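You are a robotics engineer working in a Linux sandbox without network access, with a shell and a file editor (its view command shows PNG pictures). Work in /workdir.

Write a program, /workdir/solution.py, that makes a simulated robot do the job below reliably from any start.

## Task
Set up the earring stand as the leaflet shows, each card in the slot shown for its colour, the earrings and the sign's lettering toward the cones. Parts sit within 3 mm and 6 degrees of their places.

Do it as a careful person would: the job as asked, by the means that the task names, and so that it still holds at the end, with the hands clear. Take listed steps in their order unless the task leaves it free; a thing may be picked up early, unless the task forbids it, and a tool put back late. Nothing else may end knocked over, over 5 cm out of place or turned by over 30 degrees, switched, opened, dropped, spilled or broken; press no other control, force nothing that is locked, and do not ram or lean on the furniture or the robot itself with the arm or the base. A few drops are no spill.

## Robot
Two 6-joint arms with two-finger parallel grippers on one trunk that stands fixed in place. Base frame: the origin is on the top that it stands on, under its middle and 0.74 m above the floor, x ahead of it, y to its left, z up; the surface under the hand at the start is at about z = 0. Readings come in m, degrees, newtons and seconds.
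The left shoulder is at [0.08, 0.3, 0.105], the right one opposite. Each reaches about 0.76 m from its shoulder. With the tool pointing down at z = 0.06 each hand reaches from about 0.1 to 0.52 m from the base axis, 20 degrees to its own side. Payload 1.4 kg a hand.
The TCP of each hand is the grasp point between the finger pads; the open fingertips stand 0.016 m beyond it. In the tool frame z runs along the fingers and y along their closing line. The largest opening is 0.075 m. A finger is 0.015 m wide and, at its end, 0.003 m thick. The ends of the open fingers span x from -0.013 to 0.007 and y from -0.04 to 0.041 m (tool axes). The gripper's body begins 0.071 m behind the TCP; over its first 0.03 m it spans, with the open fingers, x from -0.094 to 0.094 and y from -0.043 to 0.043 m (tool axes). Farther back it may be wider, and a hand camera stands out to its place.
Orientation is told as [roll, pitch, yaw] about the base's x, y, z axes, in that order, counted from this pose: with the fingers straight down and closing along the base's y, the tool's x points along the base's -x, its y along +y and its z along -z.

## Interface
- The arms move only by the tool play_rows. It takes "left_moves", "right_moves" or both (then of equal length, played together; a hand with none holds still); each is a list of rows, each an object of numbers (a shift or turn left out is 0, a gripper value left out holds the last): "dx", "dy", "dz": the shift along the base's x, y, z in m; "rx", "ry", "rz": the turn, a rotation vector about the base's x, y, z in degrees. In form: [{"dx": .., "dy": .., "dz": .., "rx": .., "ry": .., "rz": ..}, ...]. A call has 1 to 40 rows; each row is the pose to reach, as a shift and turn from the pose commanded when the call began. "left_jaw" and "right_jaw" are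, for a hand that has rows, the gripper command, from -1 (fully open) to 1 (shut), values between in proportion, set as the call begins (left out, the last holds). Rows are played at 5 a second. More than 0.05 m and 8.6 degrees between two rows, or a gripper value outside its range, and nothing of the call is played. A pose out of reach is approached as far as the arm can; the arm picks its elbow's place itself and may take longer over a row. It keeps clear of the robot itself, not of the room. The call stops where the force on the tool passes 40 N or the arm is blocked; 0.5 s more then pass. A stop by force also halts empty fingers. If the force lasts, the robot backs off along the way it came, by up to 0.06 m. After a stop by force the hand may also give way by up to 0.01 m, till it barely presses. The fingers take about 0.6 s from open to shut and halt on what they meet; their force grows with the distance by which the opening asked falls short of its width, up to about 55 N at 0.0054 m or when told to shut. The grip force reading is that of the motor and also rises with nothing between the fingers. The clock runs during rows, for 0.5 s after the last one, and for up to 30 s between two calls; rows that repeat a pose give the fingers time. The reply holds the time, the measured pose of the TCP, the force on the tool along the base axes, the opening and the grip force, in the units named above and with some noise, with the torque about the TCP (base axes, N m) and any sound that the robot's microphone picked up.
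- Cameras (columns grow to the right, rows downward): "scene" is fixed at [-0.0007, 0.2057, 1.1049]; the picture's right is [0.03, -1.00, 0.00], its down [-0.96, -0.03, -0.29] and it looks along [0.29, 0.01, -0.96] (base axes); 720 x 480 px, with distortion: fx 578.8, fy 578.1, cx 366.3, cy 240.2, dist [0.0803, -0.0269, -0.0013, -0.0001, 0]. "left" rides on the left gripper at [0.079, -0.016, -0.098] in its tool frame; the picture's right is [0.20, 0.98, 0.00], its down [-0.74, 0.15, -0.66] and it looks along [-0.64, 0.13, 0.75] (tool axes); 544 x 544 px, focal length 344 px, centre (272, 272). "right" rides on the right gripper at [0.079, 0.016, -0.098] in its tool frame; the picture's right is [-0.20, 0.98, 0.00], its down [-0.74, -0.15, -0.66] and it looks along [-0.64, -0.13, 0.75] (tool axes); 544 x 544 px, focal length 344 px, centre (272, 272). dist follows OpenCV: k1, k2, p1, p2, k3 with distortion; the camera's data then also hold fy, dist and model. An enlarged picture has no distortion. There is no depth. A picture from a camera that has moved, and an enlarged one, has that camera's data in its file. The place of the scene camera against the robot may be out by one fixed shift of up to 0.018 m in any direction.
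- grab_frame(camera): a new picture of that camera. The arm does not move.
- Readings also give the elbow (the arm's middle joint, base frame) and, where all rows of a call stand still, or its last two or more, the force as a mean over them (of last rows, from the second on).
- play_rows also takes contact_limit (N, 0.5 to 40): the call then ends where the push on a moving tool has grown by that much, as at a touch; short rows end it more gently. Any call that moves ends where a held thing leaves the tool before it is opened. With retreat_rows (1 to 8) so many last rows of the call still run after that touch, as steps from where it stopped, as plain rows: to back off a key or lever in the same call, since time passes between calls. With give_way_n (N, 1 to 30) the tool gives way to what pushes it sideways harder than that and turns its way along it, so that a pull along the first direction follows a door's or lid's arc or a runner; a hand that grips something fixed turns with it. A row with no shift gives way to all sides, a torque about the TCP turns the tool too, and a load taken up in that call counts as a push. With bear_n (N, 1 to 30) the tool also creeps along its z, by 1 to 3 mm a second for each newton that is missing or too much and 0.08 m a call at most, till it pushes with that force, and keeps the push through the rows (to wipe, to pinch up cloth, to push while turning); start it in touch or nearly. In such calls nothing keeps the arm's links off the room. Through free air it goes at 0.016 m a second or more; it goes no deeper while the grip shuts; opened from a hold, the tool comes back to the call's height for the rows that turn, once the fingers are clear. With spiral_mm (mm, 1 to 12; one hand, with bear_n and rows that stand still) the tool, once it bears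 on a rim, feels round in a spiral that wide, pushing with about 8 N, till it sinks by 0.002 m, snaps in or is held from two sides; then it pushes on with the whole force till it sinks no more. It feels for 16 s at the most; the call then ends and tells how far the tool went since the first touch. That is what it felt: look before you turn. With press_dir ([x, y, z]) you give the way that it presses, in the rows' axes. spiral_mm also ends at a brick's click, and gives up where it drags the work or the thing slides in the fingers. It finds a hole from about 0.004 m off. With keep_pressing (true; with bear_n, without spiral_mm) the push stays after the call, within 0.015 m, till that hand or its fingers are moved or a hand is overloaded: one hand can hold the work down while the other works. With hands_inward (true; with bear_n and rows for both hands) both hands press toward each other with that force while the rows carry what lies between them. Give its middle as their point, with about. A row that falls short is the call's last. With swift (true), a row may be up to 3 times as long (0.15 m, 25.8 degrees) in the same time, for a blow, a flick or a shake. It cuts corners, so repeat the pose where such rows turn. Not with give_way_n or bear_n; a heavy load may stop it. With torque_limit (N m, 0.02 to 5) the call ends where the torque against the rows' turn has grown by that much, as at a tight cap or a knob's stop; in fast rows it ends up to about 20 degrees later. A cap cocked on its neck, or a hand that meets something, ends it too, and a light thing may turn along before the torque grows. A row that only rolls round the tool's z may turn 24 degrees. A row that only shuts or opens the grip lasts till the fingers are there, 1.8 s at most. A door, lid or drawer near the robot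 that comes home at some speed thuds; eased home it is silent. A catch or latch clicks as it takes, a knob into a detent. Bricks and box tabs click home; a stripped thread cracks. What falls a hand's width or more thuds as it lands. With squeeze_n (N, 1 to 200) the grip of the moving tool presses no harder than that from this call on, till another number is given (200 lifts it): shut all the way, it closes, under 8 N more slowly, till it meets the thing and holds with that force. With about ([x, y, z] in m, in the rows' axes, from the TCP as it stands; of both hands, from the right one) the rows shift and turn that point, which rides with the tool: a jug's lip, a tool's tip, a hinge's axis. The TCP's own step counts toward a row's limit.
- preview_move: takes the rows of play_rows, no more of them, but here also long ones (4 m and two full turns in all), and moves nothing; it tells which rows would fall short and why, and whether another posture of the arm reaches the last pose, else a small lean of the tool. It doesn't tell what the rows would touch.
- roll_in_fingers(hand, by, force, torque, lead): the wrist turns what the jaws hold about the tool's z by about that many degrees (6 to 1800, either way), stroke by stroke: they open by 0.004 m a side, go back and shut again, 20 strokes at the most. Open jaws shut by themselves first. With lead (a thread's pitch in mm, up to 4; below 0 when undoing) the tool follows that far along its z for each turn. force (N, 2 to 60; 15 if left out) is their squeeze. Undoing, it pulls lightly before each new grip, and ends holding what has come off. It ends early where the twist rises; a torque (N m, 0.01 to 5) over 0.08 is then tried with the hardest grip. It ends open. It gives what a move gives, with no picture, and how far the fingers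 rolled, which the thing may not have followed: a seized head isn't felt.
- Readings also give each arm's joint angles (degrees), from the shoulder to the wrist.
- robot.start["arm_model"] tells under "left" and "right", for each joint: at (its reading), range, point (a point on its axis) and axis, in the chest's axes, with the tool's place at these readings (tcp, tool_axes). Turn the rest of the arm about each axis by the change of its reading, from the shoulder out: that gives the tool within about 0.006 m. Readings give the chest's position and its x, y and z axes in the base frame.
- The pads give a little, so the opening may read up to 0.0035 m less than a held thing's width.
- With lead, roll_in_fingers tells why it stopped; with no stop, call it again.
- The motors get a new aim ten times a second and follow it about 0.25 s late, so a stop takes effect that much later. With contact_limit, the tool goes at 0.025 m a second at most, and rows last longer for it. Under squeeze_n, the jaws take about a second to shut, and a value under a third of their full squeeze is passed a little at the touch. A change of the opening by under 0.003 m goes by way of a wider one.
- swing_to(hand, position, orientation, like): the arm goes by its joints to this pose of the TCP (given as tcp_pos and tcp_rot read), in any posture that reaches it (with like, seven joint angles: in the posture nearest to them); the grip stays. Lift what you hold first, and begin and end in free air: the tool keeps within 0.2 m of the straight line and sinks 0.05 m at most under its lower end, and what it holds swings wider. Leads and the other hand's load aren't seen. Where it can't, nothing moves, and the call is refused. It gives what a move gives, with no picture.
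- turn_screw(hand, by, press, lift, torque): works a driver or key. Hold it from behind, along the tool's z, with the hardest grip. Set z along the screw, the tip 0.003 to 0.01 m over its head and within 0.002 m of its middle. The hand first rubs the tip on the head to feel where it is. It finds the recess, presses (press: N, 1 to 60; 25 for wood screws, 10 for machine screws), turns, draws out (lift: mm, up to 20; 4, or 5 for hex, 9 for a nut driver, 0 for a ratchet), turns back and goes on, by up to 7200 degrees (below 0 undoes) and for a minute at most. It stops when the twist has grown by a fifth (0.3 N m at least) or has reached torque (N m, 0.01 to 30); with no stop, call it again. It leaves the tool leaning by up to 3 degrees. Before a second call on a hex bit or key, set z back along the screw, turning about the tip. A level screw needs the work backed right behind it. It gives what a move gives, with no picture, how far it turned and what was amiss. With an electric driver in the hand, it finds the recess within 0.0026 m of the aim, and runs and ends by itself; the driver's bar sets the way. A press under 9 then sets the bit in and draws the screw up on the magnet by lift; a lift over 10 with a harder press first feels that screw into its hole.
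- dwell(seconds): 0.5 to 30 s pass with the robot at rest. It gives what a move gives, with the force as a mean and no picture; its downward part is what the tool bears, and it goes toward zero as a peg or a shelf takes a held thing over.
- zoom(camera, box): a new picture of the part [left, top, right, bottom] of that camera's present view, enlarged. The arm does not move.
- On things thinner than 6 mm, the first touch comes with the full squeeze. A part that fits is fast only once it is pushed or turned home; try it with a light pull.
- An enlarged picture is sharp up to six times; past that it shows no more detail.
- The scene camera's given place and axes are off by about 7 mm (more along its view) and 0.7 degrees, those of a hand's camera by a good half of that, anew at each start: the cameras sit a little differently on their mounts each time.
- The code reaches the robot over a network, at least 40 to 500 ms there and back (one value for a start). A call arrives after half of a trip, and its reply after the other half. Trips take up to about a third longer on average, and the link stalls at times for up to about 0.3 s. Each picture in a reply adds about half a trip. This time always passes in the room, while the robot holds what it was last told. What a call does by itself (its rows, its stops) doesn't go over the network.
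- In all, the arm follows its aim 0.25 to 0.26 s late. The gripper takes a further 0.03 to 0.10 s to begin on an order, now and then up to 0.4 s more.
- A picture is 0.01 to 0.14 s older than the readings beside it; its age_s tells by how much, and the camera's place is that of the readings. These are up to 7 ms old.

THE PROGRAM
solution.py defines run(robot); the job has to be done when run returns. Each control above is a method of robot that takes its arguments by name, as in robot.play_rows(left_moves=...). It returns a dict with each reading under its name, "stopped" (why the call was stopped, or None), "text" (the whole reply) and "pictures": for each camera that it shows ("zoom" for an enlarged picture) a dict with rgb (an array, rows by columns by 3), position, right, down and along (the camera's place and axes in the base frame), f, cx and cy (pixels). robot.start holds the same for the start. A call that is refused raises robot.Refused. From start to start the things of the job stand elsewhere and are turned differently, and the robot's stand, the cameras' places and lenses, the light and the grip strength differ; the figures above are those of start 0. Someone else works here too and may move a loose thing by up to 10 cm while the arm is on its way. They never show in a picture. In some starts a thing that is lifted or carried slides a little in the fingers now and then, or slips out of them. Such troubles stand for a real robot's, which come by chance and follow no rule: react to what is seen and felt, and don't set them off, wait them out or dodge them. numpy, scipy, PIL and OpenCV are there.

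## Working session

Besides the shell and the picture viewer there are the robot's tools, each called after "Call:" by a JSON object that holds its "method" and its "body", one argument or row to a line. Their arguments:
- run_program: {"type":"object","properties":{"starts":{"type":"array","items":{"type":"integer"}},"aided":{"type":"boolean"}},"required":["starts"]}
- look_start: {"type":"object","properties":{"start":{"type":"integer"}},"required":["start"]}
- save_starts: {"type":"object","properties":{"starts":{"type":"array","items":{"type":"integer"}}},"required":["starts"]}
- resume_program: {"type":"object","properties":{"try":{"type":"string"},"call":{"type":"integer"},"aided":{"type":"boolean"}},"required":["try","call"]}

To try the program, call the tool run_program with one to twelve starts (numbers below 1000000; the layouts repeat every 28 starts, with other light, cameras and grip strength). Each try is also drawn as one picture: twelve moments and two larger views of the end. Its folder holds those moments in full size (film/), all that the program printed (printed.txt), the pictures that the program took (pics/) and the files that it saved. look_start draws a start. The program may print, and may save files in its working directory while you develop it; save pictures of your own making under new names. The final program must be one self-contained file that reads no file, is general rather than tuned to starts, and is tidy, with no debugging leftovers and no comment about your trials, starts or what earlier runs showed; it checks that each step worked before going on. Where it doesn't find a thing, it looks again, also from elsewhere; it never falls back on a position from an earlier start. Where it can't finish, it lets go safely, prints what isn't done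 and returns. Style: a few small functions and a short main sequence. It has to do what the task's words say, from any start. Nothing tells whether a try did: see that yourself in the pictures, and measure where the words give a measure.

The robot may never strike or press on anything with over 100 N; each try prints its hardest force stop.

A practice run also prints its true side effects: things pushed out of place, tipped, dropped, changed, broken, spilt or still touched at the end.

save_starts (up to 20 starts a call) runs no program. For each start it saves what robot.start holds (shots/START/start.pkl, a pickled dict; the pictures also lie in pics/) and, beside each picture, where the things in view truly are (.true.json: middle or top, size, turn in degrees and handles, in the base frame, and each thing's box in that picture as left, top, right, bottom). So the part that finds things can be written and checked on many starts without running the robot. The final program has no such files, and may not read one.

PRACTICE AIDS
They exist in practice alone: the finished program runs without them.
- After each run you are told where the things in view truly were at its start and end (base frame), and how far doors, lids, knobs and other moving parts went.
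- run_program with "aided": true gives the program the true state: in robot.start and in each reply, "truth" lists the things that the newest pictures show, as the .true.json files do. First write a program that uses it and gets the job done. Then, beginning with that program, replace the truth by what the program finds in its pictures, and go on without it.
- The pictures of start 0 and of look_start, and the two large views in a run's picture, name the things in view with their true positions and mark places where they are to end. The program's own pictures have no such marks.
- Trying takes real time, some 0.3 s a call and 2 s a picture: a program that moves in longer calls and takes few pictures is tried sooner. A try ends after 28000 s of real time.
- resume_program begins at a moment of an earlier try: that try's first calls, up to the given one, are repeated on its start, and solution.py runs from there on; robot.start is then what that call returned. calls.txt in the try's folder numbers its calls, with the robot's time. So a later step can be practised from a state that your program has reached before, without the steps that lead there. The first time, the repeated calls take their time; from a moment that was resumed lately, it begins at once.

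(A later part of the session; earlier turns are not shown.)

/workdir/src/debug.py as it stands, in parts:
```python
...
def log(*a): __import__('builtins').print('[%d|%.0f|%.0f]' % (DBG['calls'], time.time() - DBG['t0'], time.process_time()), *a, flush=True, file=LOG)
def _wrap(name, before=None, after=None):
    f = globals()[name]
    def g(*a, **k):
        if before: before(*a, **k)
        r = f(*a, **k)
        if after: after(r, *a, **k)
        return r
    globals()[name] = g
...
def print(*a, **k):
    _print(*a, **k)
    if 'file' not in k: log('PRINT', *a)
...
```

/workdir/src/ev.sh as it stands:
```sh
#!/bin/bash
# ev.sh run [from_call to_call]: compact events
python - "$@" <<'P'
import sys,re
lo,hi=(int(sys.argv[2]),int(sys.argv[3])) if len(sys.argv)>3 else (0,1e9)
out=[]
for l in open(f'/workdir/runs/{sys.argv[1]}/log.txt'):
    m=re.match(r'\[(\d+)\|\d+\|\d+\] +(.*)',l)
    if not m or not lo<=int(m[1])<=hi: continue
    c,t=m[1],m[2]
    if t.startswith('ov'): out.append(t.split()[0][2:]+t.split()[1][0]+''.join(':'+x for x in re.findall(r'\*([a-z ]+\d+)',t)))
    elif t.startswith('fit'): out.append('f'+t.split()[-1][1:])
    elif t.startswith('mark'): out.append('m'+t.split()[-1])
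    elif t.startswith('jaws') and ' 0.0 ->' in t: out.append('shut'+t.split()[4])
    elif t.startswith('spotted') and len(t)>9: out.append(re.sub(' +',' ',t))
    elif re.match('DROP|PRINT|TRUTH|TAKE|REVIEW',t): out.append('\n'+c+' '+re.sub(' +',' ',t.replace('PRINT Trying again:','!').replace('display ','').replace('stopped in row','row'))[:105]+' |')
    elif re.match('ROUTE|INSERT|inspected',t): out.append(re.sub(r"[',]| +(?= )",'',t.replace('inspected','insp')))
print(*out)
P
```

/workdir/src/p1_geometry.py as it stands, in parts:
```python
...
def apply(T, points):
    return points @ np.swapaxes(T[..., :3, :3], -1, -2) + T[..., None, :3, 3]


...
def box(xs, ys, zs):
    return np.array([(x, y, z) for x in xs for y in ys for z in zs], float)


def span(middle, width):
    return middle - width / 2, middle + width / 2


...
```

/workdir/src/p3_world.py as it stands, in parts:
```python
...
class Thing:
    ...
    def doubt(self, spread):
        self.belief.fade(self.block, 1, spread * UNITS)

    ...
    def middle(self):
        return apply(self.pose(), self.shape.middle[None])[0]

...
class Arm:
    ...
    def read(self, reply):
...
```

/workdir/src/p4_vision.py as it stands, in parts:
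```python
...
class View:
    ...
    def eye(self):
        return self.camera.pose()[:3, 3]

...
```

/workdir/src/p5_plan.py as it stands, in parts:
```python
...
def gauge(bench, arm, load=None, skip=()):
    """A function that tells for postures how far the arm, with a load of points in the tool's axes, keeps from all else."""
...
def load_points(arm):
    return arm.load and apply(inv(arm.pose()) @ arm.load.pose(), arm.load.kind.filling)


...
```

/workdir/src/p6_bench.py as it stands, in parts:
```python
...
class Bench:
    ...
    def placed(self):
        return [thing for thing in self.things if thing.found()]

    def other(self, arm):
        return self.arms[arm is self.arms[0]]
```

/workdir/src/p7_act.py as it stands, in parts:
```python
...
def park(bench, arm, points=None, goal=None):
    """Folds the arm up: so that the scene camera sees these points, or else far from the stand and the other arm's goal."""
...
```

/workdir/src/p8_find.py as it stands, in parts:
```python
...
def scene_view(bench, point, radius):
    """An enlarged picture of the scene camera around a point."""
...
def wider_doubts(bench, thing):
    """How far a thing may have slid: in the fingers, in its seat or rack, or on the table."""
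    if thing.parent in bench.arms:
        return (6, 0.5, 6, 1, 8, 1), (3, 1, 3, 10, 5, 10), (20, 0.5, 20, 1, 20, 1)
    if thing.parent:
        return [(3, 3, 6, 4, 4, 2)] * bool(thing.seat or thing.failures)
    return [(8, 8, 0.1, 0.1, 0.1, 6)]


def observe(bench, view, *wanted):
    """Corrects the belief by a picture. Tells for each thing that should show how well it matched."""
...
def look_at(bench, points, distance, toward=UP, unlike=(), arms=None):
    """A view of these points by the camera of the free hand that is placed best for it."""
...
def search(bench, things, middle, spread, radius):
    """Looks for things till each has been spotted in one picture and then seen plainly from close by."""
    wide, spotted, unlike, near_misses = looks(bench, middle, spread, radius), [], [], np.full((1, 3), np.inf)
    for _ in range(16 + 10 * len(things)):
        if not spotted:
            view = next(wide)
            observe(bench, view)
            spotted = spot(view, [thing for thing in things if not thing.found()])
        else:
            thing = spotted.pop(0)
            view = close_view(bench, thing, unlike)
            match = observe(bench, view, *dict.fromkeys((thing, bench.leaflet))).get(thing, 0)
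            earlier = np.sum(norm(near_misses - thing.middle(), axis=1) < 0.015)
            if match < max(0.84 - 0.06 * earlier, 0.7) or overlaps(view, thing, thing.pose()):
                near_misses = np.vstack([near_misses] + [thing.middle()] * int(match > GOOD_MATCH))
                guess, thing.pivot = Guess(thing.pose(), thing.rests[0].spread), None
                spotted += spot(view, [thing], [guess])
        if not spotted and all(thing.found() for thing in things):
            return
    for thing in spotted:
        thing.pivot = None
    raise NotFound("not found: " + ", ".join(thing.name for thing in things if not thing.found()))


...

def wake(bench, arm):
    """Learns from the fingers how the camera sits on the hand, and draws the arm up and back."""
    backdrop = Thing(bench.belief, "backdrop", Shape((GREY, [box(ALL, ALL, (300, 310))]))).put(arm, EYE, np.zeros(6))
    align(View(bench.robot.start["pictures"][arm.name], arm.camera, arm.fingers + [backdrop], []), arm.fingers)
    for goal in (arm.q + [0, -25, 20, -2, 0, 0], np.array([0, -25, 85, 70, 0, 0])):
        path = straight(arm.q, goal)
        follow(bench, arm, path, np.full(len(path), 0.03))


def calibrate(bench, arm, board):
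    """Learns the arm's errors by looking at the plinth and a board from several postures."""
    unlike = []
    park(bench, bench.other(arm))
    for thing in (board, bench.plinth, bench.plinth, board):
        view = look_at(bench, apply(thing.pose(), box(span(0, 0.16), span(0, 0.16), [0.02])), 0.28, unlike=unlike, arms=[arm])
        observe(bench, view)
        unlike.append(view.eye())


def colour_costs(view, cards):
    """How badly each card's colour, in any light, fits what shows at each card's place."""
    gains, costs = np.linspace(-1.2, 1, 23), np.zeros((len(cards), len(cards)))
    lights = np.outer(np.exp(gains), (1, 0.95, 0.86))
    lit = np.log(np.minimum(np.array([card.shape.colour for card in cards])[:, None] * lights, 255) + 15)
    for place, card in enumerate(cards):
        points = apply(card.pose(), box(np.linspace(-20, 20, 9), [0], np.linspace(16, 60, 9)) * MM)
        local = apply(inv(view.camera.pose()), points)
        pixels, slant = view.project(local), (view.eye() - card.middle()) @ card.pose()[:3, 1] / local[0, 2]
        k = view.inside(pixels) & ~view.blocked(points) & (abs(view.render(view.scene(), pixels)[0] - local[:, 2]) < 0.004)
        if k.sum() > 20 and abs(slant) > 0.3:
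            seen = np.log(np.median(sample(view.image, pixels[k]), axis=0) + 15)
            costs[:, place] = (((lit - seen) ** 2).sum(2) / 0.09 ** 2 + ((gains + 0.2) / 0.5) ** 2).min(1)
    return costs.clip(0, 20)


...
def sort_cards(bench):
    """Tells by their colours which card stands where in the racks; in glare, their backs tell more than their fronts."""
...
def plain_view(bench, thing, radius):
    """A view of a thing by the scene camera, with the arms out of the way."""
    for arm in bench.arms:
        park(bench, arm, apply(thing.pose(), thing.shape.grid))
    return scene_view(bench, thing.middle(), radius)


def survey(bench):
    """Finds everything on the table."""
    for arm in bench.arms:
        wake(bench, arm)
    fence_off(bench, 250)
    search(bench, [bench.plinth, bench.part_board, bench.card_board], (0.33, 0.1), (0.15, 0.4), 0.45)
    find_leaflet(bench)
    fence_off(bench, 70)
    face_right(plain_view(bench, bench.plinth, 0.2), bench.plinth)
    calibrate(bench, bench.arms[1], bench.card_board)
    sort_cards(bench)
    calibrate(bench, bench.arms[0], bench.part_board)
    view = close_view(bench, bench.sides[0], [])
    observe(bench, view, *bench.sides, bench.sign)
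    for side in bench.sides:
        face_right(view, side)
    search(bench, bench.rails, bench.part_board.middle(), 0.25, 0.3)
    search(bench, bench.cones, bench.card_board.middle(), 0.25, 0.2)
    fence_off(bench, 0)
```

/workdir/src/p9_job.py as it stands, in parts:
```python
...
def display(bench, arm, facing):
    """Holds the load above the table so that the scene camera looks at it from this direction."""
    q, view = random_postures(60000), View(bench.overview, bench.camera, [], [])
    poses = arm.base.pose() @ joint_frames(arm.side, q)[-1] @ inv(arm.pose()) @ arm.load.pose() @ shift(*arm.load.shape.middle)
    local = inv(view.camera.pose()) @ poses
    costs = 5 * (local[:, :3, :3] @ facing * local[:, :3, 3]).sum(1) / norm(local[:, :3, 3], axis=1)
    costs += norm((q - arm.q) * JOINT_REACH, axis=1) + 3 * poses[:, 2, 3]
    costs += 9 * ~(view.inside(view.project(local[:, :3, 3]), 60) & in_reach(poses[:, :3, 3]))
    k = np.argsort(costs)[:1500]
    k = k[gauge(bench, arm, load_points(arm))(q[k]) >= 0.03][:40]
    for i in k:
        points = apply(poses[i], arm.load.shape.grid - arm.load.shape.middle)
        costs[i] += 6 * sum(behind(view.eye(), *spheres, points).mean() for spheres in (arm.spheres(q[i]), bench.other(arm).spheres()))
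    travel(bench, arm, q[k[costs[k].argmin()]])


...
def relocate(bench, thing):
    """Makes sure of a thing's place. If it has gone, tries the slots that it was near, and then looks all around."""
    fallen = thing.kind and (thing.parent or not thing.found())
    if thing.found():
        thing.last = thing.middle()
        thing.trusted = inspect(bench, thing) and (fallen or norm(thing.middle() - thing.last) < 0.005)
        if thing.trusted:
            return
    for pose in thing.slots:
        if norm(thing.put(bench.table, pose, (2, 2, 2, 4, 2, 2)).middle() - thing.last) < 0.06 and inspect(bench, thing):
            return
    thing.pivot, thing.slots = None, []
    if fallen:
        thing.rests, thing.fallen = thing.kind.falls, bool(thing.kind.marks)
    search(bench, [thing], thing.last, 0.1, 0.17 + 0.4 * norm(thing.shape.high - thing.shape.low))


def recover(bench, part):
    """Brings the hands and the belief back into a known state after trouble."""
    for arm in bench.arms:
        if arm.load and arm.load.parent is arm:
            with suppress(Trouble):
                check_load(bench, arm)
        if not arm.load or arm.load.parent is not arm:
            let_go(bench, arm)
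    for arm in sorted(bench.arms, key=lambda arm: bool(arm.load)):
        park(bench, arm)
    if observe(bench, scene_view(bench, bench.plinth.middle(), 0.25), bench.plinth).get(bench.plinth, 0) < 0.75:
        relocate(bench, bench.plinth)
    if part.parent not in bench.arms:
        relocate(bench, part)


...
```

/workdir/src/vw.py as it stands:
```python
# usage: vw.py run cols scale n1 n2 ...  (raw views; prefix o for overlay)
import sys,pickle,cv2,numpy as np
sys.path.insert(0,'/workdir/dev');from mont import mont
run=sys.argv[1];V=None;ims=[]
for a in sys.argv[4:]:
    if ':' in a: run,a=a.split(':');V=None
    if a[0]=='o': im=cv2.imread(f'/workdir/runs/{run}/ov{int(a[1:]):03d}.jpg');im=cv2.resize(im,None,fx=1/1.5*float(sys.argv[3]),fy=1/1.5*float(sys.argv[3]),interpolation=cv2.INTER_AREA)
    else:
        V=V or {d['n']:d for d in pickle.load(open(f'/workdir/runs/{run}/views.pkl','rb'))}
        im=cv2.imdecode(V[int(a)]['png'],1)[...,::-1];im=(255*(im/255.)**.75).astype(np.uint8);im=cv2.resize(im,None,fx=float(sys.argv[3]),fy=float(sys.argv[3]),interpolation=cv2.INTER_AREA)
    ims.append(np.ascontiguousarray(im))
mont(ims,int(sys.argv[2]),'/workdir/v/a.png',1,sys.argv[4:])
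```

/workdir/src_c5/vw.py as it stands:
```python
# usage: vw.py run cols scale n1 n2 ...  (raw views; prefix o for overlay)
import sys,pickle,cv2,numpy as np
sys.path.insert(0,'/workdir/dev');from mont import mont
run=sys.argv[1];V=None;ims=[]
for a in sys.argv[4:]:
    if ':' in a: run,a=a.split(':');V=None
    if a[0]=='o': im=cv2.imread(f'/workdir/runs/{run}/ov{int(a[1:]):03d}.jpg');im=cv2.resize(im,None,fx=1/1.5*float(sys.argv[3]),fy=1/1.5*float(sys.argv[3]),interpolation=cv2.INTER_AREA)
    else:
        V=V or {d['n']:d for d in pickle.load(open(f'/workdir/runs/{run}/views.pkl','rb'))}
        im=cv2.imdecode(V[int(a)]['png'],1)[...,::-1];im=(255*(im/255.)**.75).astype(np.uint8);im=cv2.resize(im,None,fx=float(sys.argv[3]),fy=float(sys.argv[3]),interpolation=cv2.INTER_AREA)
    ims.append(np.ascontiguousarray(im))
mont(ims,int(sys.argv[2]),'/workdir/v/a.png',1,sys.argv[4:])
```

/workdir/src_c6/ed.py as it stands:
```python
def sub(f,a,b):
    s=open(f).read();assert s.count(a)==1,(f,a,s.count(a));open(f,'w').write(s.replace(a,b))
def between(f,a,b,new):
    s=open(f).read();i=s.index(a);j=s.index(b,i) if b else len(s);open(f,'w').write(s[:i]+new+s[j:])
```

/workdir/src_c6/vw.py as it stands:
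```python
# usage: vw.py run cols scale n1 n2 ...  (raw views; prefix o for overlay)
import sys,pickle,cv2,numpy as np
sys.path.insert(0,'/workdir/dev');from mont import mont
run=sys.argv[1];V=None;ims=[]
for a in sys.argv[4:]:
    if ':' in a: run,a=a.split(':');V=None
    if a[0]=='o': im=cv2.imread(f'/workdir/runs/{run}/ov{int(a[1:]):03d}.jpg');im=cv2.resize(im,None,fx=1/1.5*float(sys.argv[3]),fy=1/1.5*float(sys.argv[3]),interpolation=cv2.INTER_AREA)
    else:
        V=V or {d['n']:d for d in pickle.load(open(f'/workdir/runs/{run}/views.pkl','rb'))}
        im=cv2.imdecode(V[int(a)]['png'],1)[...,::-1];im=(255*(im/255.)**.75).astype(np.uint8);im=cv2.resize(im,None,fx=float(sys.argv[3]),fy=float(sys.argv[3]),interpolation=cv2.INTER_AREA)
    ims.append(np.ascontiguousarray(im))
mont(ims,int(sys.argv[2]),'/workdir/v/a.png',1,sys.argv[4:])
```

View /workdir/v/a.png

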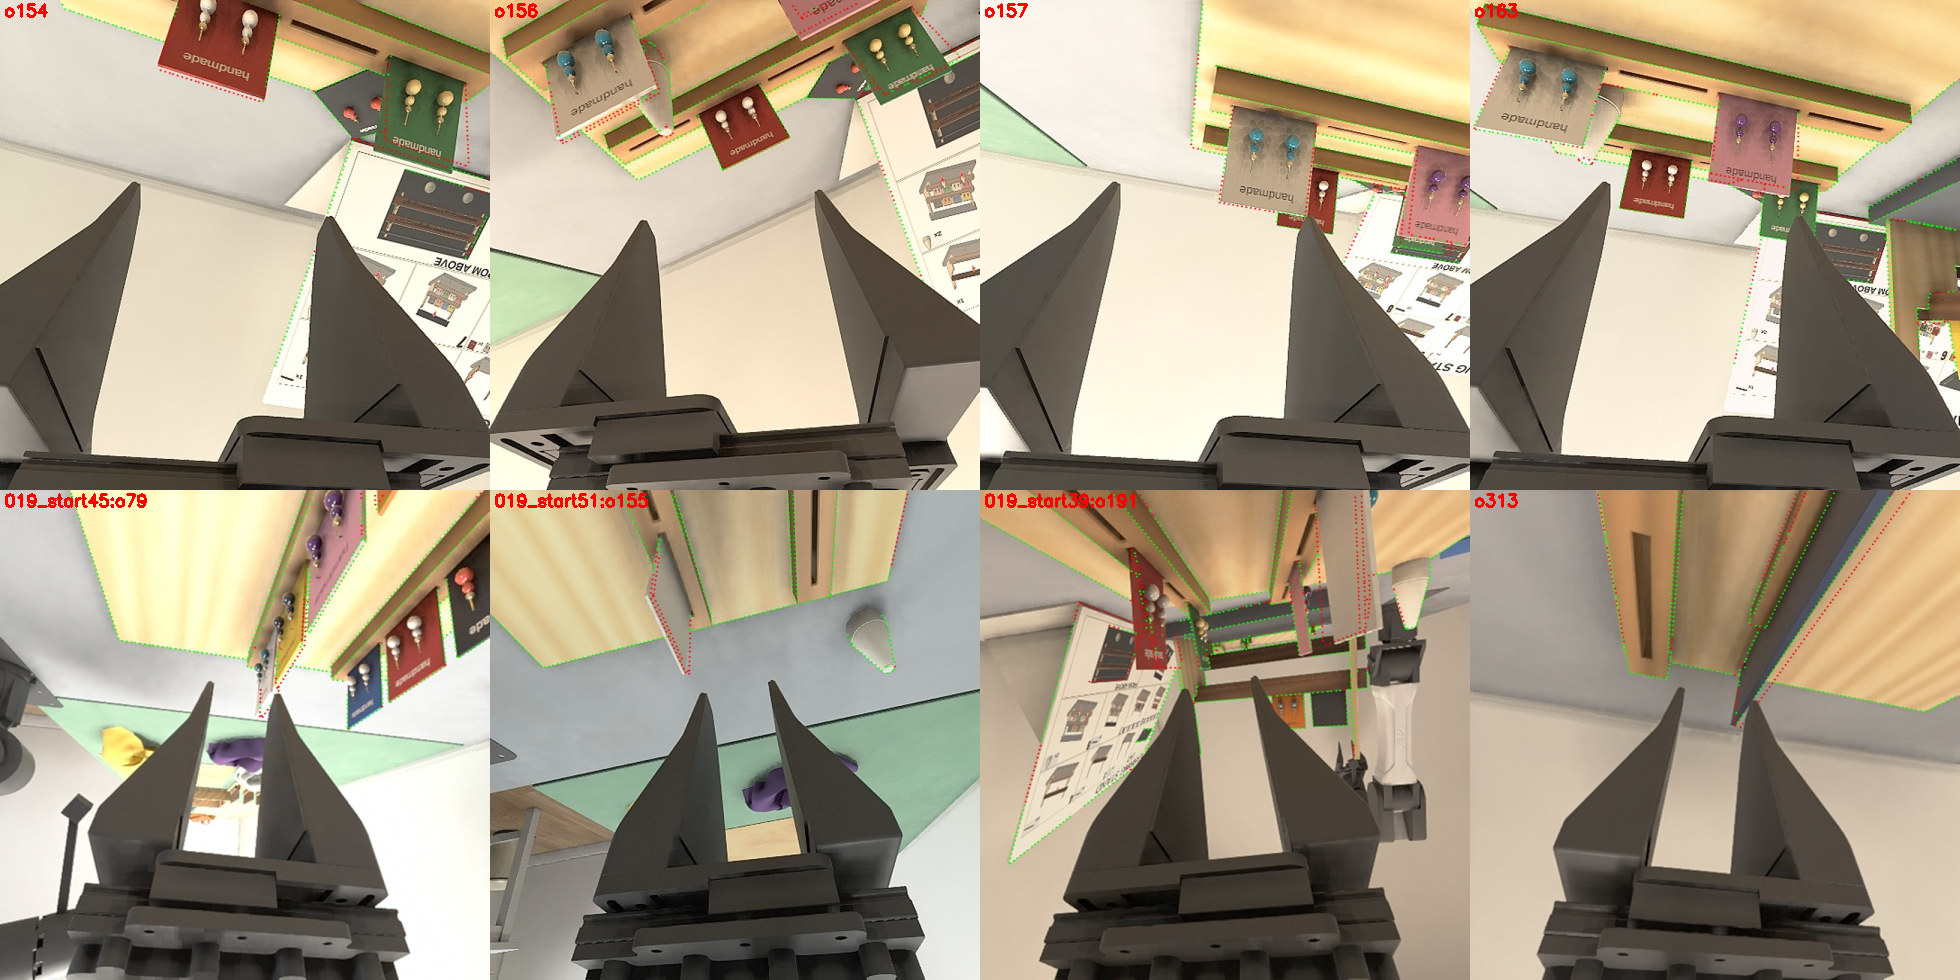

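```bash
cd /workdir/src; export OMP_NUM_THREADS=1; for s in 43 45 60; do grep -E " ov[0-9]+ scene" ../runs/019_start$s/log.txt | head -14 | sed -E 's/^\[[0-9|]*\] +//; s/ scene//; s/ rel.*//; s/ \*?(yell|blue|oran|blac|red |whit|gree|pink)[0-9]+//g' | tr '\n' ';'; echo; done; python vw.py 019_start45 2 1.3 o41 o80
```

```text
ov1  ;ov5 plin97 ;ov8 plin98 card68 ;ov17 plin63 *card78 ;ov18 plin58 card78 ;ov24 plin73 card93 part80 side90 side97 sign100 ;ov25 plin96 card90 part83 side100 ;ov28 plin79 card62 part66 ;ov30 plin85 card67 part65 sign100 ;ov31 plin88 card55 part29 cone92 ;ov32 plin74 card60 part47 cone90 sign100 ;ov33 plin68 card95 part67 side96 cone82 sign100 ;ov34 plin78 card61 part84 side94 side97 sign99 ;ov35 plin82 card58 part76 side93 side96 cone100 sign99 ;
ov1  ;ov11 plin97 *card82 ;ov12 plin97 card88 ;ov18 plin86 card100 part72 side90 side94 sign100 ;ov22 plin99 card97 ;ov23 card97 ;ov25 plin71 card97 part54 sign100 ;ov26 plin100 card98 ;ov31 plin100 card98 part53 side95 rail94 sign89;ov33 plin100 card95 part44 side98 rail76 sign83;ov39 *plin80 card98 part2 side45 rail96 sign91;ov41 *plin56 card100 part5 side25 rail93 sign94;ov43 *plin84 card96 part74 side97 rail100 rail99 sign97 ;ov46 plin67 card97 part2 side85 rail83 sign85;
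ov1  ;ov4 plin100 card100 ;ov12 *card86 ;ov13 card79 ;ov19 plin100 part80 side97 side81 sign96 ;ov22 plin100 card89 ;ov30 plin74 card100 part50 side99 sign100;ov32 plin75 card85 part58 side97 sign100;ov37 *plin94 card84 part79 side98 rail75 cone97 sign100 ;ov38 plin94 card91 part80 side95 rail86 cone100 sign98 ;ov40 plin95 card100 part81 side87 rail84 sign98 ;ov41 plin98 card91 side94 cone97 ;ov42 plin95 card94 part75 side100 cone100 sign98 ;ov43 plin91 part91 side91 rail97 rail89 sign97 ;
```

View /workdir/v/a.png

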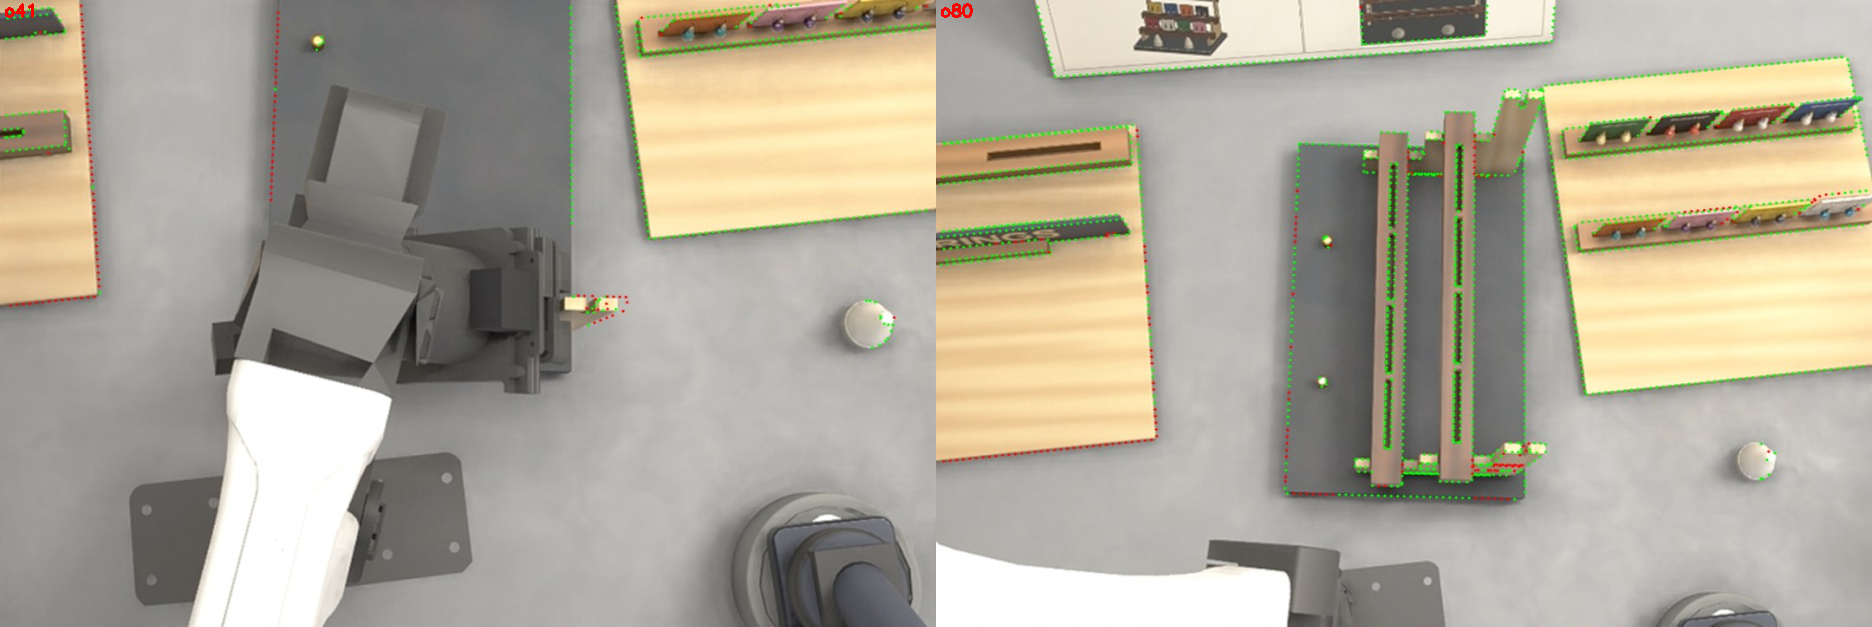

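```bash
cd /workdir; python - <<'E'
import glob,re
for d in sorted(glob.glob('runs/*_start*')):
    try: L=open(d+'/log.txt').read().split('\n')
    except: L=[]
    last=None;n=0
    for i,l in enumerate(L):
        if 'TAKE' in l: last=(i,l); n+=1
        if 'left the tool' in l and 'PRINT' not in l and last:
            mv=[re.sub(r'^\[.*?\] +','',x).split(' err')[0] for x in L[last[0]:i+1] if ' err ' in x or 'jaws' in x]
            k=max(j for j,x in enumerate(mv) if x.startswith('jaws'))
            print(d[5:],'take#',n,re.sub(' +',' ',last[1].split('TAKE')[1])[:62],mv[k:],re.search(r'row \d+',l)[0], re.search(r'F \[.*?\] op \S+',l)[0])
E
grep -h "left the tool" runs/019_start64/log.txt | head -1 | cut -c1-400; grep -l "left the tool" runs/*/calls.txt runs/*/printed.txt 2>/dev/null | head -20; ls runs | wc -l
```

```text
018_start34 take# 15  green card right at [ 0. 0. 62.] z [-0.3 0. -1. ] x [ 1. -0.  ['jaws r 0.0 -> 0.7 45.9', 'r 4 glide', 'r 29 follow'] row 18 F [0.5, -0.8, -0.6] op 0.1
[162|935|138]      l 24 follow err [ 6.5 16.5 13.5] F [-0.5, 0.9, -0.1] op 0.0  stopped in row 9 (left hand): the held thing left the tool; the commanded pose is now the measured one stopped in row 9 (left hand): the held thing left the tool; the commanded pose is now the measured one
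runs/019_start39/printed.txt
runs/019_start41/printed.txt
runs/019_start64/printed.txt
67Traceback (most recent call last):
  File "<stdin>", line 11, in <module>
TypeError: 'NoneType' object is not subscriptable
```

```bash
cd /workdir; python - <<'E'
import glob,re
for d in sorted(glob.glob('runs/*_start*')):
    try: L=open(d+'/log.txt').read().split('\n')
    except: L=[]
    last=None;n=0
    for i,l in enumerate(L):
        if 'TAKE' in l: last=(i,l); n+=1
        if 'left the tool' in l and 'PRINT' not in l and last:
            mv=[re.sub(r'^\[.*?\] +','',x).split(' err')[0] for x in L[last[0]:i+1] if ' err ' in x or 'jaws' in x]
            k=max(j for j,x in enumerate(mv) if x.startswith('jaws'))
            print(d[5:],l.split('|')[0],'take#',n,re.sub(' +',' ',last[1].split('TAKE')[1])[:82],mv[k:],re.search(r'row \d+',l)[0])
E
grep -il "dropped\|slip" runs/*/printed.txt | head; ls runs | tr '\n' ' '
```

```text
018_start34 [340 take# 15  green card right at [ 0. 0. 62.] z [-0.3 0. -1. ] x [ 1. -0. -0.3] ['jaws r 0.0 -> 0.7 45.9', 'r 4 glide', 'r 29 follow'] row 18
018_start34 <run_path>.Trouble: the right arm was stopped: stopped in row 18 (right hand): the held thing left the tool; the commanded pose is now the measured one take# 15  green card right at [ 0. 0. 62.] z [-0.3 0. -1. ] x [ 1. -0. -0.3] ['jaws r 0.0 -> 0.7 45.9', 'r 4 glide', 'r 29 follow'] row 18
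018_start34 <run_path>.Trouble: the right arm was stopped: stopped in row 18 (right hand): the held thing left the tool; the commanded pose is now the measured one take# 15  green card right at [ 0. 0. 62.] z [-0.3 0. -1. ] x [ 1. -0. -0.3] ['jaws r 27.5 -> 28.1 0.1', 'r 31 follow', 'l 23 follow', 'l 20 follow'] row 18
019_start39 [317 take# 11  blue card right at [ 0. 10.6 37.2] z [-0. -1. 0.3] x [ 0. -0.3 -1. ] ['jaws r 0.0 -> 47.4 34.3', 'r 4 glide', 'r 32 follow'] row 25
019_start39 [477 take# 17  yellow card right at [ -0. -16.9 35.5] z [0. 1. 0.3] x [ 0. 0.3 -1. ] ['jaws r 0.0 -> 47.5 35.2', 'r 4 glide', 'r 42 follow', 'r 30 follow', 'r 11 follow', 'r 8 follow', 'r 17 follow', 'r 14 follow'] row 14
019_start41 [839 take# 27  white card right at [ -0. -15.2 31.2] z [0. 0.9 0.5] x [ 0. 0.5 -0.9] ['jaws r 0.0 -> 47.0 34.2', 'r 4 glide', 'r 18 follow', 'r 26 follow'] row 15
019_start64 [162 take# 5  rail left at [-100. 8. 13.] z [-0. -1. 0.] x [-1. 0. -0.] ['jaws l 0.0 -> 25.5 40.7', 'l 4 glide', 'l 24 follow'] row 9
003_start0 004_start0 005_start32 006_start37 007_start9 008_start0 008_start11 008_start16 008_start2 008_start23 008_start26 009_start9 010_start0 010_start2 010_start21 010_start9 011_start0 011_start2 011_start21 011_start9 012_start2 013_start0 013_start1 013_start2 013_start21 013_start9 014_start0 014_start1 014_start2 014_start21 014_start9 015_start0 015_start11 015_start2 015_start7 016_start11 016_start14 016_start16 016_start23 016_start3 016_start5 017_start0 017_start2 017_start21 017_start9 018_start33 018_start34 018_start39 018_start40 018_start41 018_start42 018_start43 018_start45 018_start51 018_start53 019_start39 019_start41 019_start42 019_start43 019_start45 019_start51 019_start60 019_start62 019_start64 019_start66 019_start68 019_start74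 
```

```bash
cd /workdir; ./src/ev.sh 019_start74 255 440 | cut -c1-420;  ./src/ev.sh 019_start74 770 945 | cut -c1-420; ./src/ev.sh 019_start66 225 262 | cut -c1-300; grep -A1 "goal is out of reach" runs/019_start66/log.txt | cut -c1-250
```

```text
shut0.0 
256 ! test drop | 102s:plin100 
260 TRUTH orange card [0.305, -0.129, 0.029] -17.0 90 [0.009, 0.048] | 103s f.00 spotted orange card [ 304.6 -133.6 13.5] yaw -17 up -0.02 104r:oran69 f.74 spotted orange card [ 303.9 -135.3 29.8] yaw 166 up -0.04 105r:oran80:leaf0 f.88 spotted orange card [ 300.8 -132.1 26.4] yaw 163 up 0.06 106r:oran80:leaf99 ROUTE black card [right] 3.4 
267 TAKE black card right at [ 0. 0. 62.] z [-0.5 0. -0.9] x [ 0.9 -0. -0.5] | 107r:blac97 shut0.4 108r:blac90 INSERT black card 109r:blac97 110s 111r:blac97 112s 113r:blac97 114s 115r:blac93 116s 117r:blac94 118s 
314 ! the black card didn't go in | 119r:blac87 120s:plin100 ROUTE black card [right] 10.1 INSERT black card 121r:blac79 122s 123r:blac88 124s 125r:blac90 126s 127r:blac85 128s 129r:blac88 130s 
356 ! the black card didn't go in | 131r:blac88 132s:plin100 ROUTE black card [right] 17.8 INSERT black card 133r:blac99 134s 135r:blac82 136s 137r:blac94 138s 139r:blac82 140s 141r:blac97 142s 
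399 ! the black card didn't go in | 143r:blac85 144s:plin100 ROUTE black card [right left right] 20.7 
404 TAKE black card left at [0. 0. 2.] z [ 1. 0. -0.3] x [ 0.3 -0. 1. ] | 145l:blac76 shut0.2 
413 TAKE black card right at [-0. -7.8 47.8] z [ 0. 0.7 -0.7] x [0. 0.7 0.7] | 146r:blac88 shut46.8 INSERT black card 147r:blac86 148s 149r:blac70 150s 151r:blac99 152s
267r:cone86 268r:cone91 shut25.9 269r:cone85 INSERT cone 270r:cone90 271s 272r:cone93 273s 
791 TRUTH pink card [0.306, 0.038, 0.101] -117.0 51 [0.072, 0.129] | 274r:cone97 275s 276r:cone98 277s 278r:cone91 279s 
810 ! the cone didn't go in | 
811 TRUTH pink card [0.306, 0.038, 0.1] -117.0 52 [0.072, 0.129] | 280r:cone98 
814 TRUTH pink card [0.306, 0.038, 0.1] -118.0 52 [0.072, 0.129] | 281s:plin99 ROUTE cone [right] 8.3 INSERT cone 282r:cone86 283s:plin99 
820 TRUTH pink card [0.255, 0.02, 0.051] -134.0 62 [0.022, 0.08] | 284r:cone82 285s:plin94 286r:cone97 287s:plin93 
836 TRUTH pink card [0.255, 0.02, 0.051] -135.0 62 [0.022, 0.08] | 288r:cone97 289s:plin93 290r:cone92 291s:plin93 
850 ! the cone didn't go in | 292r:cone93 293s:plin96 ROUTE cone [right] 11.4 INSERT cone 294r:cone90 295s 296r:cone84 297s 298r:cone83 299r:cone83 ROUTE cone [right] 2.9 
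869 TAKE cone right at [ 0. 0. 29.5] z [ 0. 0. -1.] x [0.2 1. 0. ] | 300r:cone89 301r:cone88 shut26.4 302r:cone85 INSERT cone 303r:cone95 304s:plin97 305r:cone85 306s 307r:cone88 
890 TRUTH pink card [0.254, 0.009, 0.027] -163.0 90 [0.022, 0.031] | 308r:cone89 ROUTE cone [right] 6.2 
891 TAKE cone right at [-3.1 5.4 27.8] z [ 0.2 -0.4 -0.9] x [ 0.4 -0.8 0.5] | 309r:cone87 
896 ! the right arm was stopped: out of reach | 310s:plin96 
902 TRUTH ring cone [0.2, -0.369, 0.027] -171.0 0 [0.0, 0.054] | 
902 TRUTH ring cone [0.257, 0.088, 0.049] 22.0 0 [0.022, 0.076] | 311r:cone96 insp cone True [ 189.1 -373.5 27. ] yaw 89 up 1.00 ROUTE cone [right] 7.4 
903 TAKE cone right at [-1.1 -6.2 27.8] z [ 0.1 0.5 -0.9] x [0.2 0.9 0.5] | 312r:cone97 313r:cone78 shut26.6 
911 TRUTH ring cone [0.201, -0.37, 0.046] -171.0 0 [0.019, 0.073] | 314r:cone89 INSERT cone 
914 ! the right arm was stopped: out of reach | 
915 TRUTH ring cone [0.261, 0.224, 0.135] 16.0 22 [0.103, 0.166] | 315r:cone80 316s:plin96 ROUTE cone [right] 9.8 INSERT cone 
923 TRUTH ring cone [0.265, 0.198, 0.084] 25.0 1 [0.057, 0.111] | 317r:cone73 
924 TRUTH ring cone [0.266, 0.198, 0.084] 25.0 1 [0.057, 0.111] | 318s 
926 TRUTH ring cone [0.269, 0.199, 0.069] 24.0 1 [0.042, 0.096] | 319r:cone95 320s 
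932 TRUTH ring cone [0.269, 0.201, 0.049] 24.0 1 [0.022, 0.077] | 321r:cone86 
935 TRUTH ring cone [0.269, 0.2, 0.049] 24.0 0 [0.022, 0.076] | 322r:cone92 
936 REVIEW | 
936 REVIEW | 323s 324s:yell80 325l:yell96 326s:oran96 327s:blac100 
945 PRINT Not done: blue card, green card, pink card |
84l:oran95 85s 86l:oran89 87l:oran79 ROUTE black card [right] 5.8 
235 TAKE black card right at [ 0. 0. 62.] z [ 0.5 0. -0.9] x [-0.9 0. -0.5] | 88r:blac75 shut0.7 89r:blac75 INSERT black card 90r:blac99 91s 
245 ! the goal is out of reach | 92r:blac96 93s:plin100 ROUTE black card [right left right left] 21.2 
250 TAKE black card left at [22. 0. 9.] z [-1. 0. -0.] x [-0. 0. 1.] | 94l:blac62 shut0.6 
260 TAKE black card right at [-22. 0. 57.] z [0.5 0. 0.9] x [ 0.9 0. -0.5] |
[245|1415|195] PRINT Trying again: the goal is out of reach
[245|1415|195] RECOVER black card [('mount', 1941), ('set_down', 1876), ('g', 2052), ('insert', 1841), ('travel', 1349)]
```

```bash
cd /workdir; grep -E "^\[(27[3-9]|28[0-9]|29[0-9]|42[0-9]|43[0-9])\|" runs/019_start74/log.txt | grep -v fric | sed -E 's/^\[([0-9]+)\|[0-9]+\|[0-9]+\] +/\1 /; s/ (plin|card|part|side|rail|cone|sign|yell|blue|oran|red |whit|gree|pink)[0-9]+//g; s/ +/ /g' | cut -c1-130; cd src;  export OMP_NUM_THREADS=1; python vw.py 019_start74 4 0.8 o111 o112 o113 o114
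```

```text
273 r 4 glide err [ 1.2 0.2 -1.4] F [0.2, 0.4, -0.4] op 0.4 
274 ov108 right *blac90 
274 INSERT black card
275 r 23 follow err [-0.7 -0.1 0.5] F [-2.8, -1.9, -2.8] op 0.4 rel [-3.6 6.7 46.4 2.7 5.1 -1.5] 
276 ov109 right *blac97 rel [-9.4 8.2 52.7 4.3 9.5 -1.3]
277 ov110 scene rel [-9.4 8.2 52.7 4.3 9.5 -1.3]
278 r 6 follow err [1.6 1.2 4.3] F [-0.4, 0.0, -0.8] op 0.4 rel [-2.4 2. 21. 0.6 0.9 -0. ] 
279 ov111 right *blac97 rel [-2.3 2.6 20.6 0.6 0.9 -0.2]
280 ov112 scene rel [-2.3 2.6 20.6 0.6 0.9 -0.2]
281 r 1 glide err [-0.1 0.2 0.6] F [-1.1, -1.4, -1.0] op 0.4 rel [ 0. 0.1 16.4 0.3 -0.1 -0. ] 
282 r 10 rub err [ 1.4 -0.4 10. ] F [0.2, 0.0, 3.9] op 0.4 rel [-1.7 1.5 13. 1. 1. -0.1] 
283 r 1 glide err [ 0.5 -1.5 0.3] F [-1.3, -0.8, -1.6] op 0.4 rel [-0.5 2.2 16.7 1. 1.1 -0.3] 
284 r 1 glide err [ 0.4 -0.1 0.1] F [-1.8, -2.2, -1.1] op 0.4 rel [-0.1 0.4 16.6 0.1 0.2 0.1] 
285 r 24 rub err [4.5 2. 8.8] F [-0.1, -0.2, 1.7] op 0.4 rel [-3.9 5.3 11.5 1.2 1.2 0.1] 
286 r 1 glide err [ 0.8 -0.7 -1.8] F [-0.2, 0.3, -0.2] op 0.4 rel [-3.1 6.3 15.2 1.4 1. 0.1] 
287 ov113 right *blac97 rel [-2.9 6.9 15.1 1.3 1.1 -0.1]
288 ov114 scene rel [-2.9 6.9 15.1 1.3 1.1 -0.1]
289 r 1 glide err [ 1.7 -0.3 0.7] F [-0.4, -1.3, -1.3] op 0.4 rel [ 0.6 2.7 16.7 0.3 -0. -0.4] 
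290 r 1 glide err [ 0.8 -0.1 0.4] F [0.1, 0.6, 0.4] op 0.4 rel [ 0.2 1. 16.3 0.2 -0.1 -0.1] 
291 r 10 rub err [ 1.4 1.6 10.3] F [1.0, -0.6, 4.0] op 0.4 rel [-3.7 1.9 13. 0.9 1.5 -0.1] 
292 r 1 glide err [-1.1 -0.9 -0.5] F [0.0, -0.8, -1.1] op 0.4 rel [-2.6 1.1 16. 0.9 1.5 -0.1] 
293 r 1 glide err [0.6 0.8 0. ] F [-0.5, -0.5, -1.3] op 0.4 rel [-1.1 0.3 16.5 0.1 0.2 0.2] 
294 r 1 glide err [1.1 0.1 0.7] F [1.8, 2.4, 1.7] op 0.4 rel [-0.9 0.4 16.6 0.1 0.2 0.1] 
295 r 24 rub err [1.7 1.5 9.9] F [1.3, -0.8, 3.7] op 0.4 rel [-2.9 3.3 12.6 1.2 1.2 -0.1] 
296 r 1 glide err [ 0.1 -0.5 -2.1] F [-0.5, -1.2, -1.8] op 0.4 rel [-2.5 3.7 14.3 1.4 1.2 -0. ] 
297 ov115 right *blac93 rel [-1.6 3.7 15.2 1.4 0.9 -0.1]
298 ov116 scene rel [-1.6 3.7 15.2 1.4 0.9 -0.1]
299 r 1 glide err [ 1.4 -1.3 0.8] F [-0.8, -0.2, -0.1] op 0.4 rel [ 0.6 1.1 17. 0.3 0.1 -0.1] 
420 jaws r 0.0 -> 46.8 36.7
421 jaws l 27.5 -> 27.3 0.0
422 l 8 follow err [1.3 0.4 0.8] F [-2.3, -0.4, -1.8] op 27.3 
422 INSERT black card
423 l 24 follow err [0.5 1. 1.5] F [0.0, 0.3, 1.0] op 27.3 rel [-20.5 -27.2 148.9 14.8 39.6 -1.6] 
424 r 9 follow err [-0.2 0.6 0.6] F [0.9, 2.2, 0.0] op 46.8 rel [-3.7 -5.6 45.5 2.3 5.5 0.3] 
425 ov147 right *blac86 rel [-2.8 -5.6 41.9 3.6 5. 0.4]
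426 ov148 scene rel [-2.9 -5.6 41.9 3.6 5. 0.4]
427 r 4 follow err [0.1 0.5 3.3] F [0.1, -1.9, -0.3] op 46.8 rel [-1.4 0.3 20.1 0.3 0.8 0.2] 
428 ov149 right *blac70 rel [-1.7 -0.1 20.3 0.3 0.8 0.3]
429 ov150 scene rel [-1.7 -0.1 20.3 0.3 0.8 0.3]
430 r 1 glide err [0.2 1.1 4.4] F [-0.6, 0.4, 1.6] op 46.8 rel [-2.1 0.3 20.1 0.3 1.1 0. ] 
431 r 1 glide err [0.1 2.5 4.2] F [-1.4, -2.1, 1.6] op 46.8 rel [-3.4 0.6 19.9 0.4 1.2 0. ] 
432 r 10 rub err [-1.6 8.4 11.8] F [-2.0, -0.2, 2.2] op 46.8 rel [-10.4 -1.1 15. 1.1 2.6 0.3] 
433 r 1 glide err [ 1.1 -1. -0.2] F [0.2, 1.3, 0.1] op 46.8 rel [-10. -0.9 16. 0.9 2.4 0.4] 
434 r 2 glide err [-0.2 1.8 -2. ] F [-0.8, 2.1, 1.4] op 46.8 rel [-1.8 -0.5 13.9 -0.2 -0. 0.1] 
435 r 1 glide err [-0.5 0.5 -1.4] F [0.2, 0.8, 0.5] op 46.8 rel [ 0. 0.2 14.7 0.2 -0.2 -0.4] 
436 r 24 rub err [-0.1 -0.5 4.5] F [-1.1, -1.3, 2.0] op 46.8 rel [0.2 0.8 8. 0.6 0.4 0. ] 
437 r 2 glide err [ 0.5 -2.4 -1.5] F [0.1, 1.1, -0.4] op 46.8 rel [ 2.7 0.6 13.1 0.4 -0.6 0.1] 
438 ov151 right *blac99 rel [ 2.4 0.2 12.9 0.5 -0.3 0.4]
439 ov152 scene blac68 rel [ 3.3 1.5 13.5 1.7 -1. 0.2]
```

View /workdir/v/a.png

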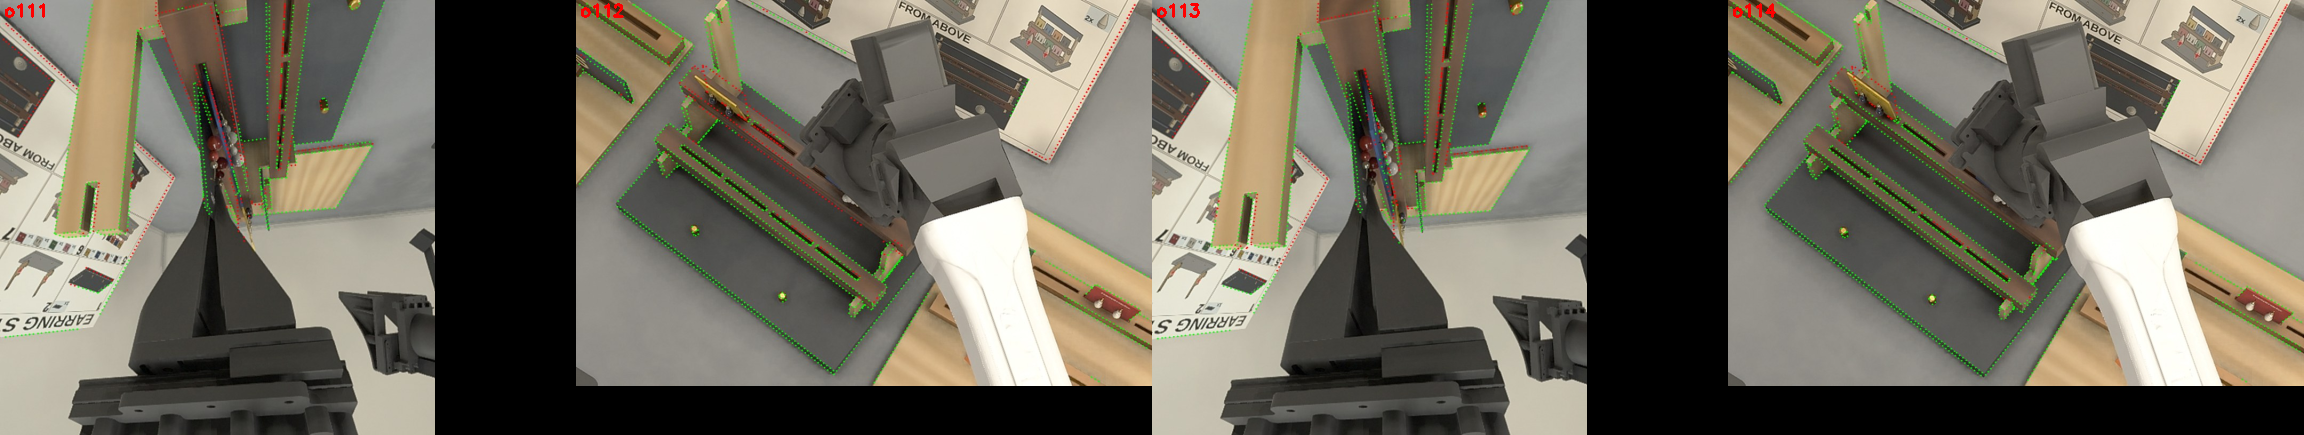

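```bash
cd /workdir/src; cp -r /workdir/src /workdir/src_c7; python - <<'E'
exec(open('ed.py').read())
sub('p8_find.py',"""        return [(3, 3, 6, 4, 4, 2)] * bool(thing.seat or thing.failures)""",
"""        return [thing.kind.play] + [(3, 3, 6, 4, 4, 2)] * bool(thing.seat or thing.failures)""")
between('p8_find.py','def calibrate(','def colour_costs(','''def calibrate(bench):
    """Learns the errors of arms and cameras by looking at the plinth and the boards, and starts anew if the views disagree."""
    for _ in range(3):
        matches = []
        for arm, board in zip(bench.arms, (bench.part_board, bench.card_board)):
            unlike = []
            park(bench, bench.other(arm))
            for thing in (board, bench.plinth, bench.plinth, board):
                view = look_at(bench, apply(thing.pose(), box(span(0, 0.16), span(0, 0.16), [0.02])), 0.28, unlike=unlike, arms=[arm])
                matches.append(observe(bench, view).get(thing, 1))
                unlike.append(view.eye())
        match = observe(bench, plain_view(bench, bench.plinth, 0.35))
        matches += [match.get(thing, 1) for thing in (bench.plinth, bench.card_board, bench.part_board)]
        if sorted(matches)[1] > 0.7:
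            return
        bench.belief.cov += 0.4 * bench.first_doubts
        for thing in bench.placed():
            if thing.rests and not thing.parent:
                thing.doubt((6, 6, 0, 0, 0, 1.5))


''')
sub('p8_find.py',"""    calibrate(bench, bench.arms[1], bench.card_board)
    sort_cards(bench)
    calibrate(bench, bench.arms[0], bench.part_board)
""","""    calibrate(bench)
    sort_cards(bench)
""")
sub('p8_find.py',"""        wake(bench, arm)
    fence_off""","""        wake(bench, arm)
    bench.first_doubts = bench.belief.cov.copy()
    fence_off""")
sub('p9_job.py',"""    if observe(bench, scene_view(bench, bench.plinth.middle(), 0.25), bench.plinth).get(bench.plinth, 0) < 0.75:
        relocate(bench, bench.plinth)
""","""    for base in (bench.plinth, bench.card_board, bench.part_board):
        if base in (bench.plinth, part.parent) and observe(bench, scene_view(bench, base.middle(), 0.25), base).get(base, 0) < 0.75:
            relocate(bench, base)
    if len(part.failures) == 3 and not any(arm.load for arm in bench.arms):
        calibrate(bench)
""")
sub('p9_job.py',"""        if thing.trusted:
            return
    for pose in thing.slots:""","""        if thing.trusted:
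            return
        thing.slots += [thing.pose()] * bool(fallen)
    for pose in thing.slots:""")
sub('p9_job.py',"    thing.pivot, thing.slots = None, []\n","    thing.pivot = None\n")
sub('p9_job.py',"""    k = np.argsort(costs)[:1500]
    k = k[gauge(bench, arm, load_points(arm))(q[k]) >= 0.03][:40]
""","""    k = np.argsort(costs)[:1500]
    k = k[np.argsort(-gauge(bench, arm, load_points(arm))(q[k]).clip(None, 0.03), kind="stable")[:40]]
""")
open('debug.py','a').write('''_wrap('calibrate', before=lambda b: log('CALIBRATE'))
''')
E
grep -n "argmin of an empty" -B14 ../runs/019_start64/log.txt | grep -v " err " | cut -c1-150 | tail -12; cat t4.py fake.py
```

```text
244-[180|1058|158]       TRUTH slotted rail [0.407, 0.387, 0.178] 54.0 139 [0.08, 0.275]
245-[181|1060|159]   ov68 scene plin99 part90 side95 rail96 *rail98 sign99 
246-[181|1060|159]      mark 0.00
247-[181|1060|159]      mark 0.00
248-[181|1060|159]      mark -0.14
249-[181|1060|159]      mark 0.00
251-[183|1093|166]   ov69 scene plin100 card92 part60 side96 rail90 *rail83 cone63 yell100 blue100 blac100 red 100 whit67 gree100 pink90 
252-[183|1093|166]      mark 0.00
253-[183|1093|166]      mark -0.18
254-[183|1093|166]      mark 0.00
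255-[183|1093|166]      mark 0.00
256:[183|1096|168] PRINT Trying again: attempt to get argmin of an empty sequence
# kinematic dry run of the whole job
exec(open('/workdir/src/sim.py').read())
import traceback
def log(*a): print(s,'%.0f'%(time.time()-t0),R.rows,R.calls,*a,flush=True)
def align(v,things,*a,**k): return {t:1 for t in things}
_t=take
def take(b,p,a,g): R.width=g.width;_t(b,p,a,g)
_f=find_path
def find_path(b,arm,goal):
    t=time.time()
    try: return _f(b,arm,goal)
    except Trouble: pickle.dump((b.belief,b.things,b.arms,b.fence,arm,goal),open('/tmp/fail%d.pkl'%s,'wb'));log('  FAIL path',[x.name for x in traceback.extract_stack()[-5:-2]],arm.name,arm.load and arm.load.name,why(b,arm,arm.q),'|',why(b,arm,goal),goal);raise
    finally:
        if time.time()-t>5: log('  slow %.0f'%(time.time()-t),arm.name,arm.load and arm.load.name,gauge(b,arm,load_points(arm))(np.array([arm.q,goal]))*1e3,traceback.extract_stack()[-3].name)
_p=plan_route
def plan_route(b,p,se):
    t=time.time();r=_p(b,p,se);OUT.append('%s:%s%.0f'%(p.name[:3],''.join(x.arm.name[0] for x in r[0] or [])+'@'*bool(r[1] and not any(r[1][0] is x for x in se)),r[2]));return r
def survey(b):
    fence_off(b,250)
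    for a in b.arms: wake(b,a)
    from_truth(b,R.start['truth'])
    b.cones=[c for c in b.cones if c.found()]
for _n in ("side","rail","card","sign","cone"): globals()[_n+"_kind"]=(lambda k:lambda:k)(globals()[_n+"_kind"]())
for s in map(int,sys.argv[1:]):
    t0=time.time();R=Fake(s);OUT=[]
    try: run(R)
    except Exception: print(traceback.format_exc())
    log(*OUT)
import glob,pickle,time,sys,json
for f in sorted(glob.glob('/workdir/src/p[1-9]_*.py')): exec(compile(open(f).read(),f,'exec'))
sys.path.insert(0,'/workdir/dev');from mont import mont
np.set_printoptions(precision=2,suppress=True,linewidth=170)
exec(open('/workdir/src/truth.py').read())
class R0:
    def __init__(s,n): s.start=pickle.load(open(f'/workdir/shots/{n}/start.pkl','rb'))
def truth_of(s):
    T=[]
    for k in (s,s+28):
        try: t=json.load(open(f'/workdir/shots/{k}/pics/000_scene.true.json'))['things']
        except: continue
        if len(t)>len(T):T=t
    return T
def setq(arm,q,op=None):
    arm.q=np.array(q,float);arm.torques=weight_torques(arm.side,arm.q);arm.memo=(None,None);arm.reading=joint_frames(arm.side,arm.q)[-1]
    if op is not None: arm.opening=op
```

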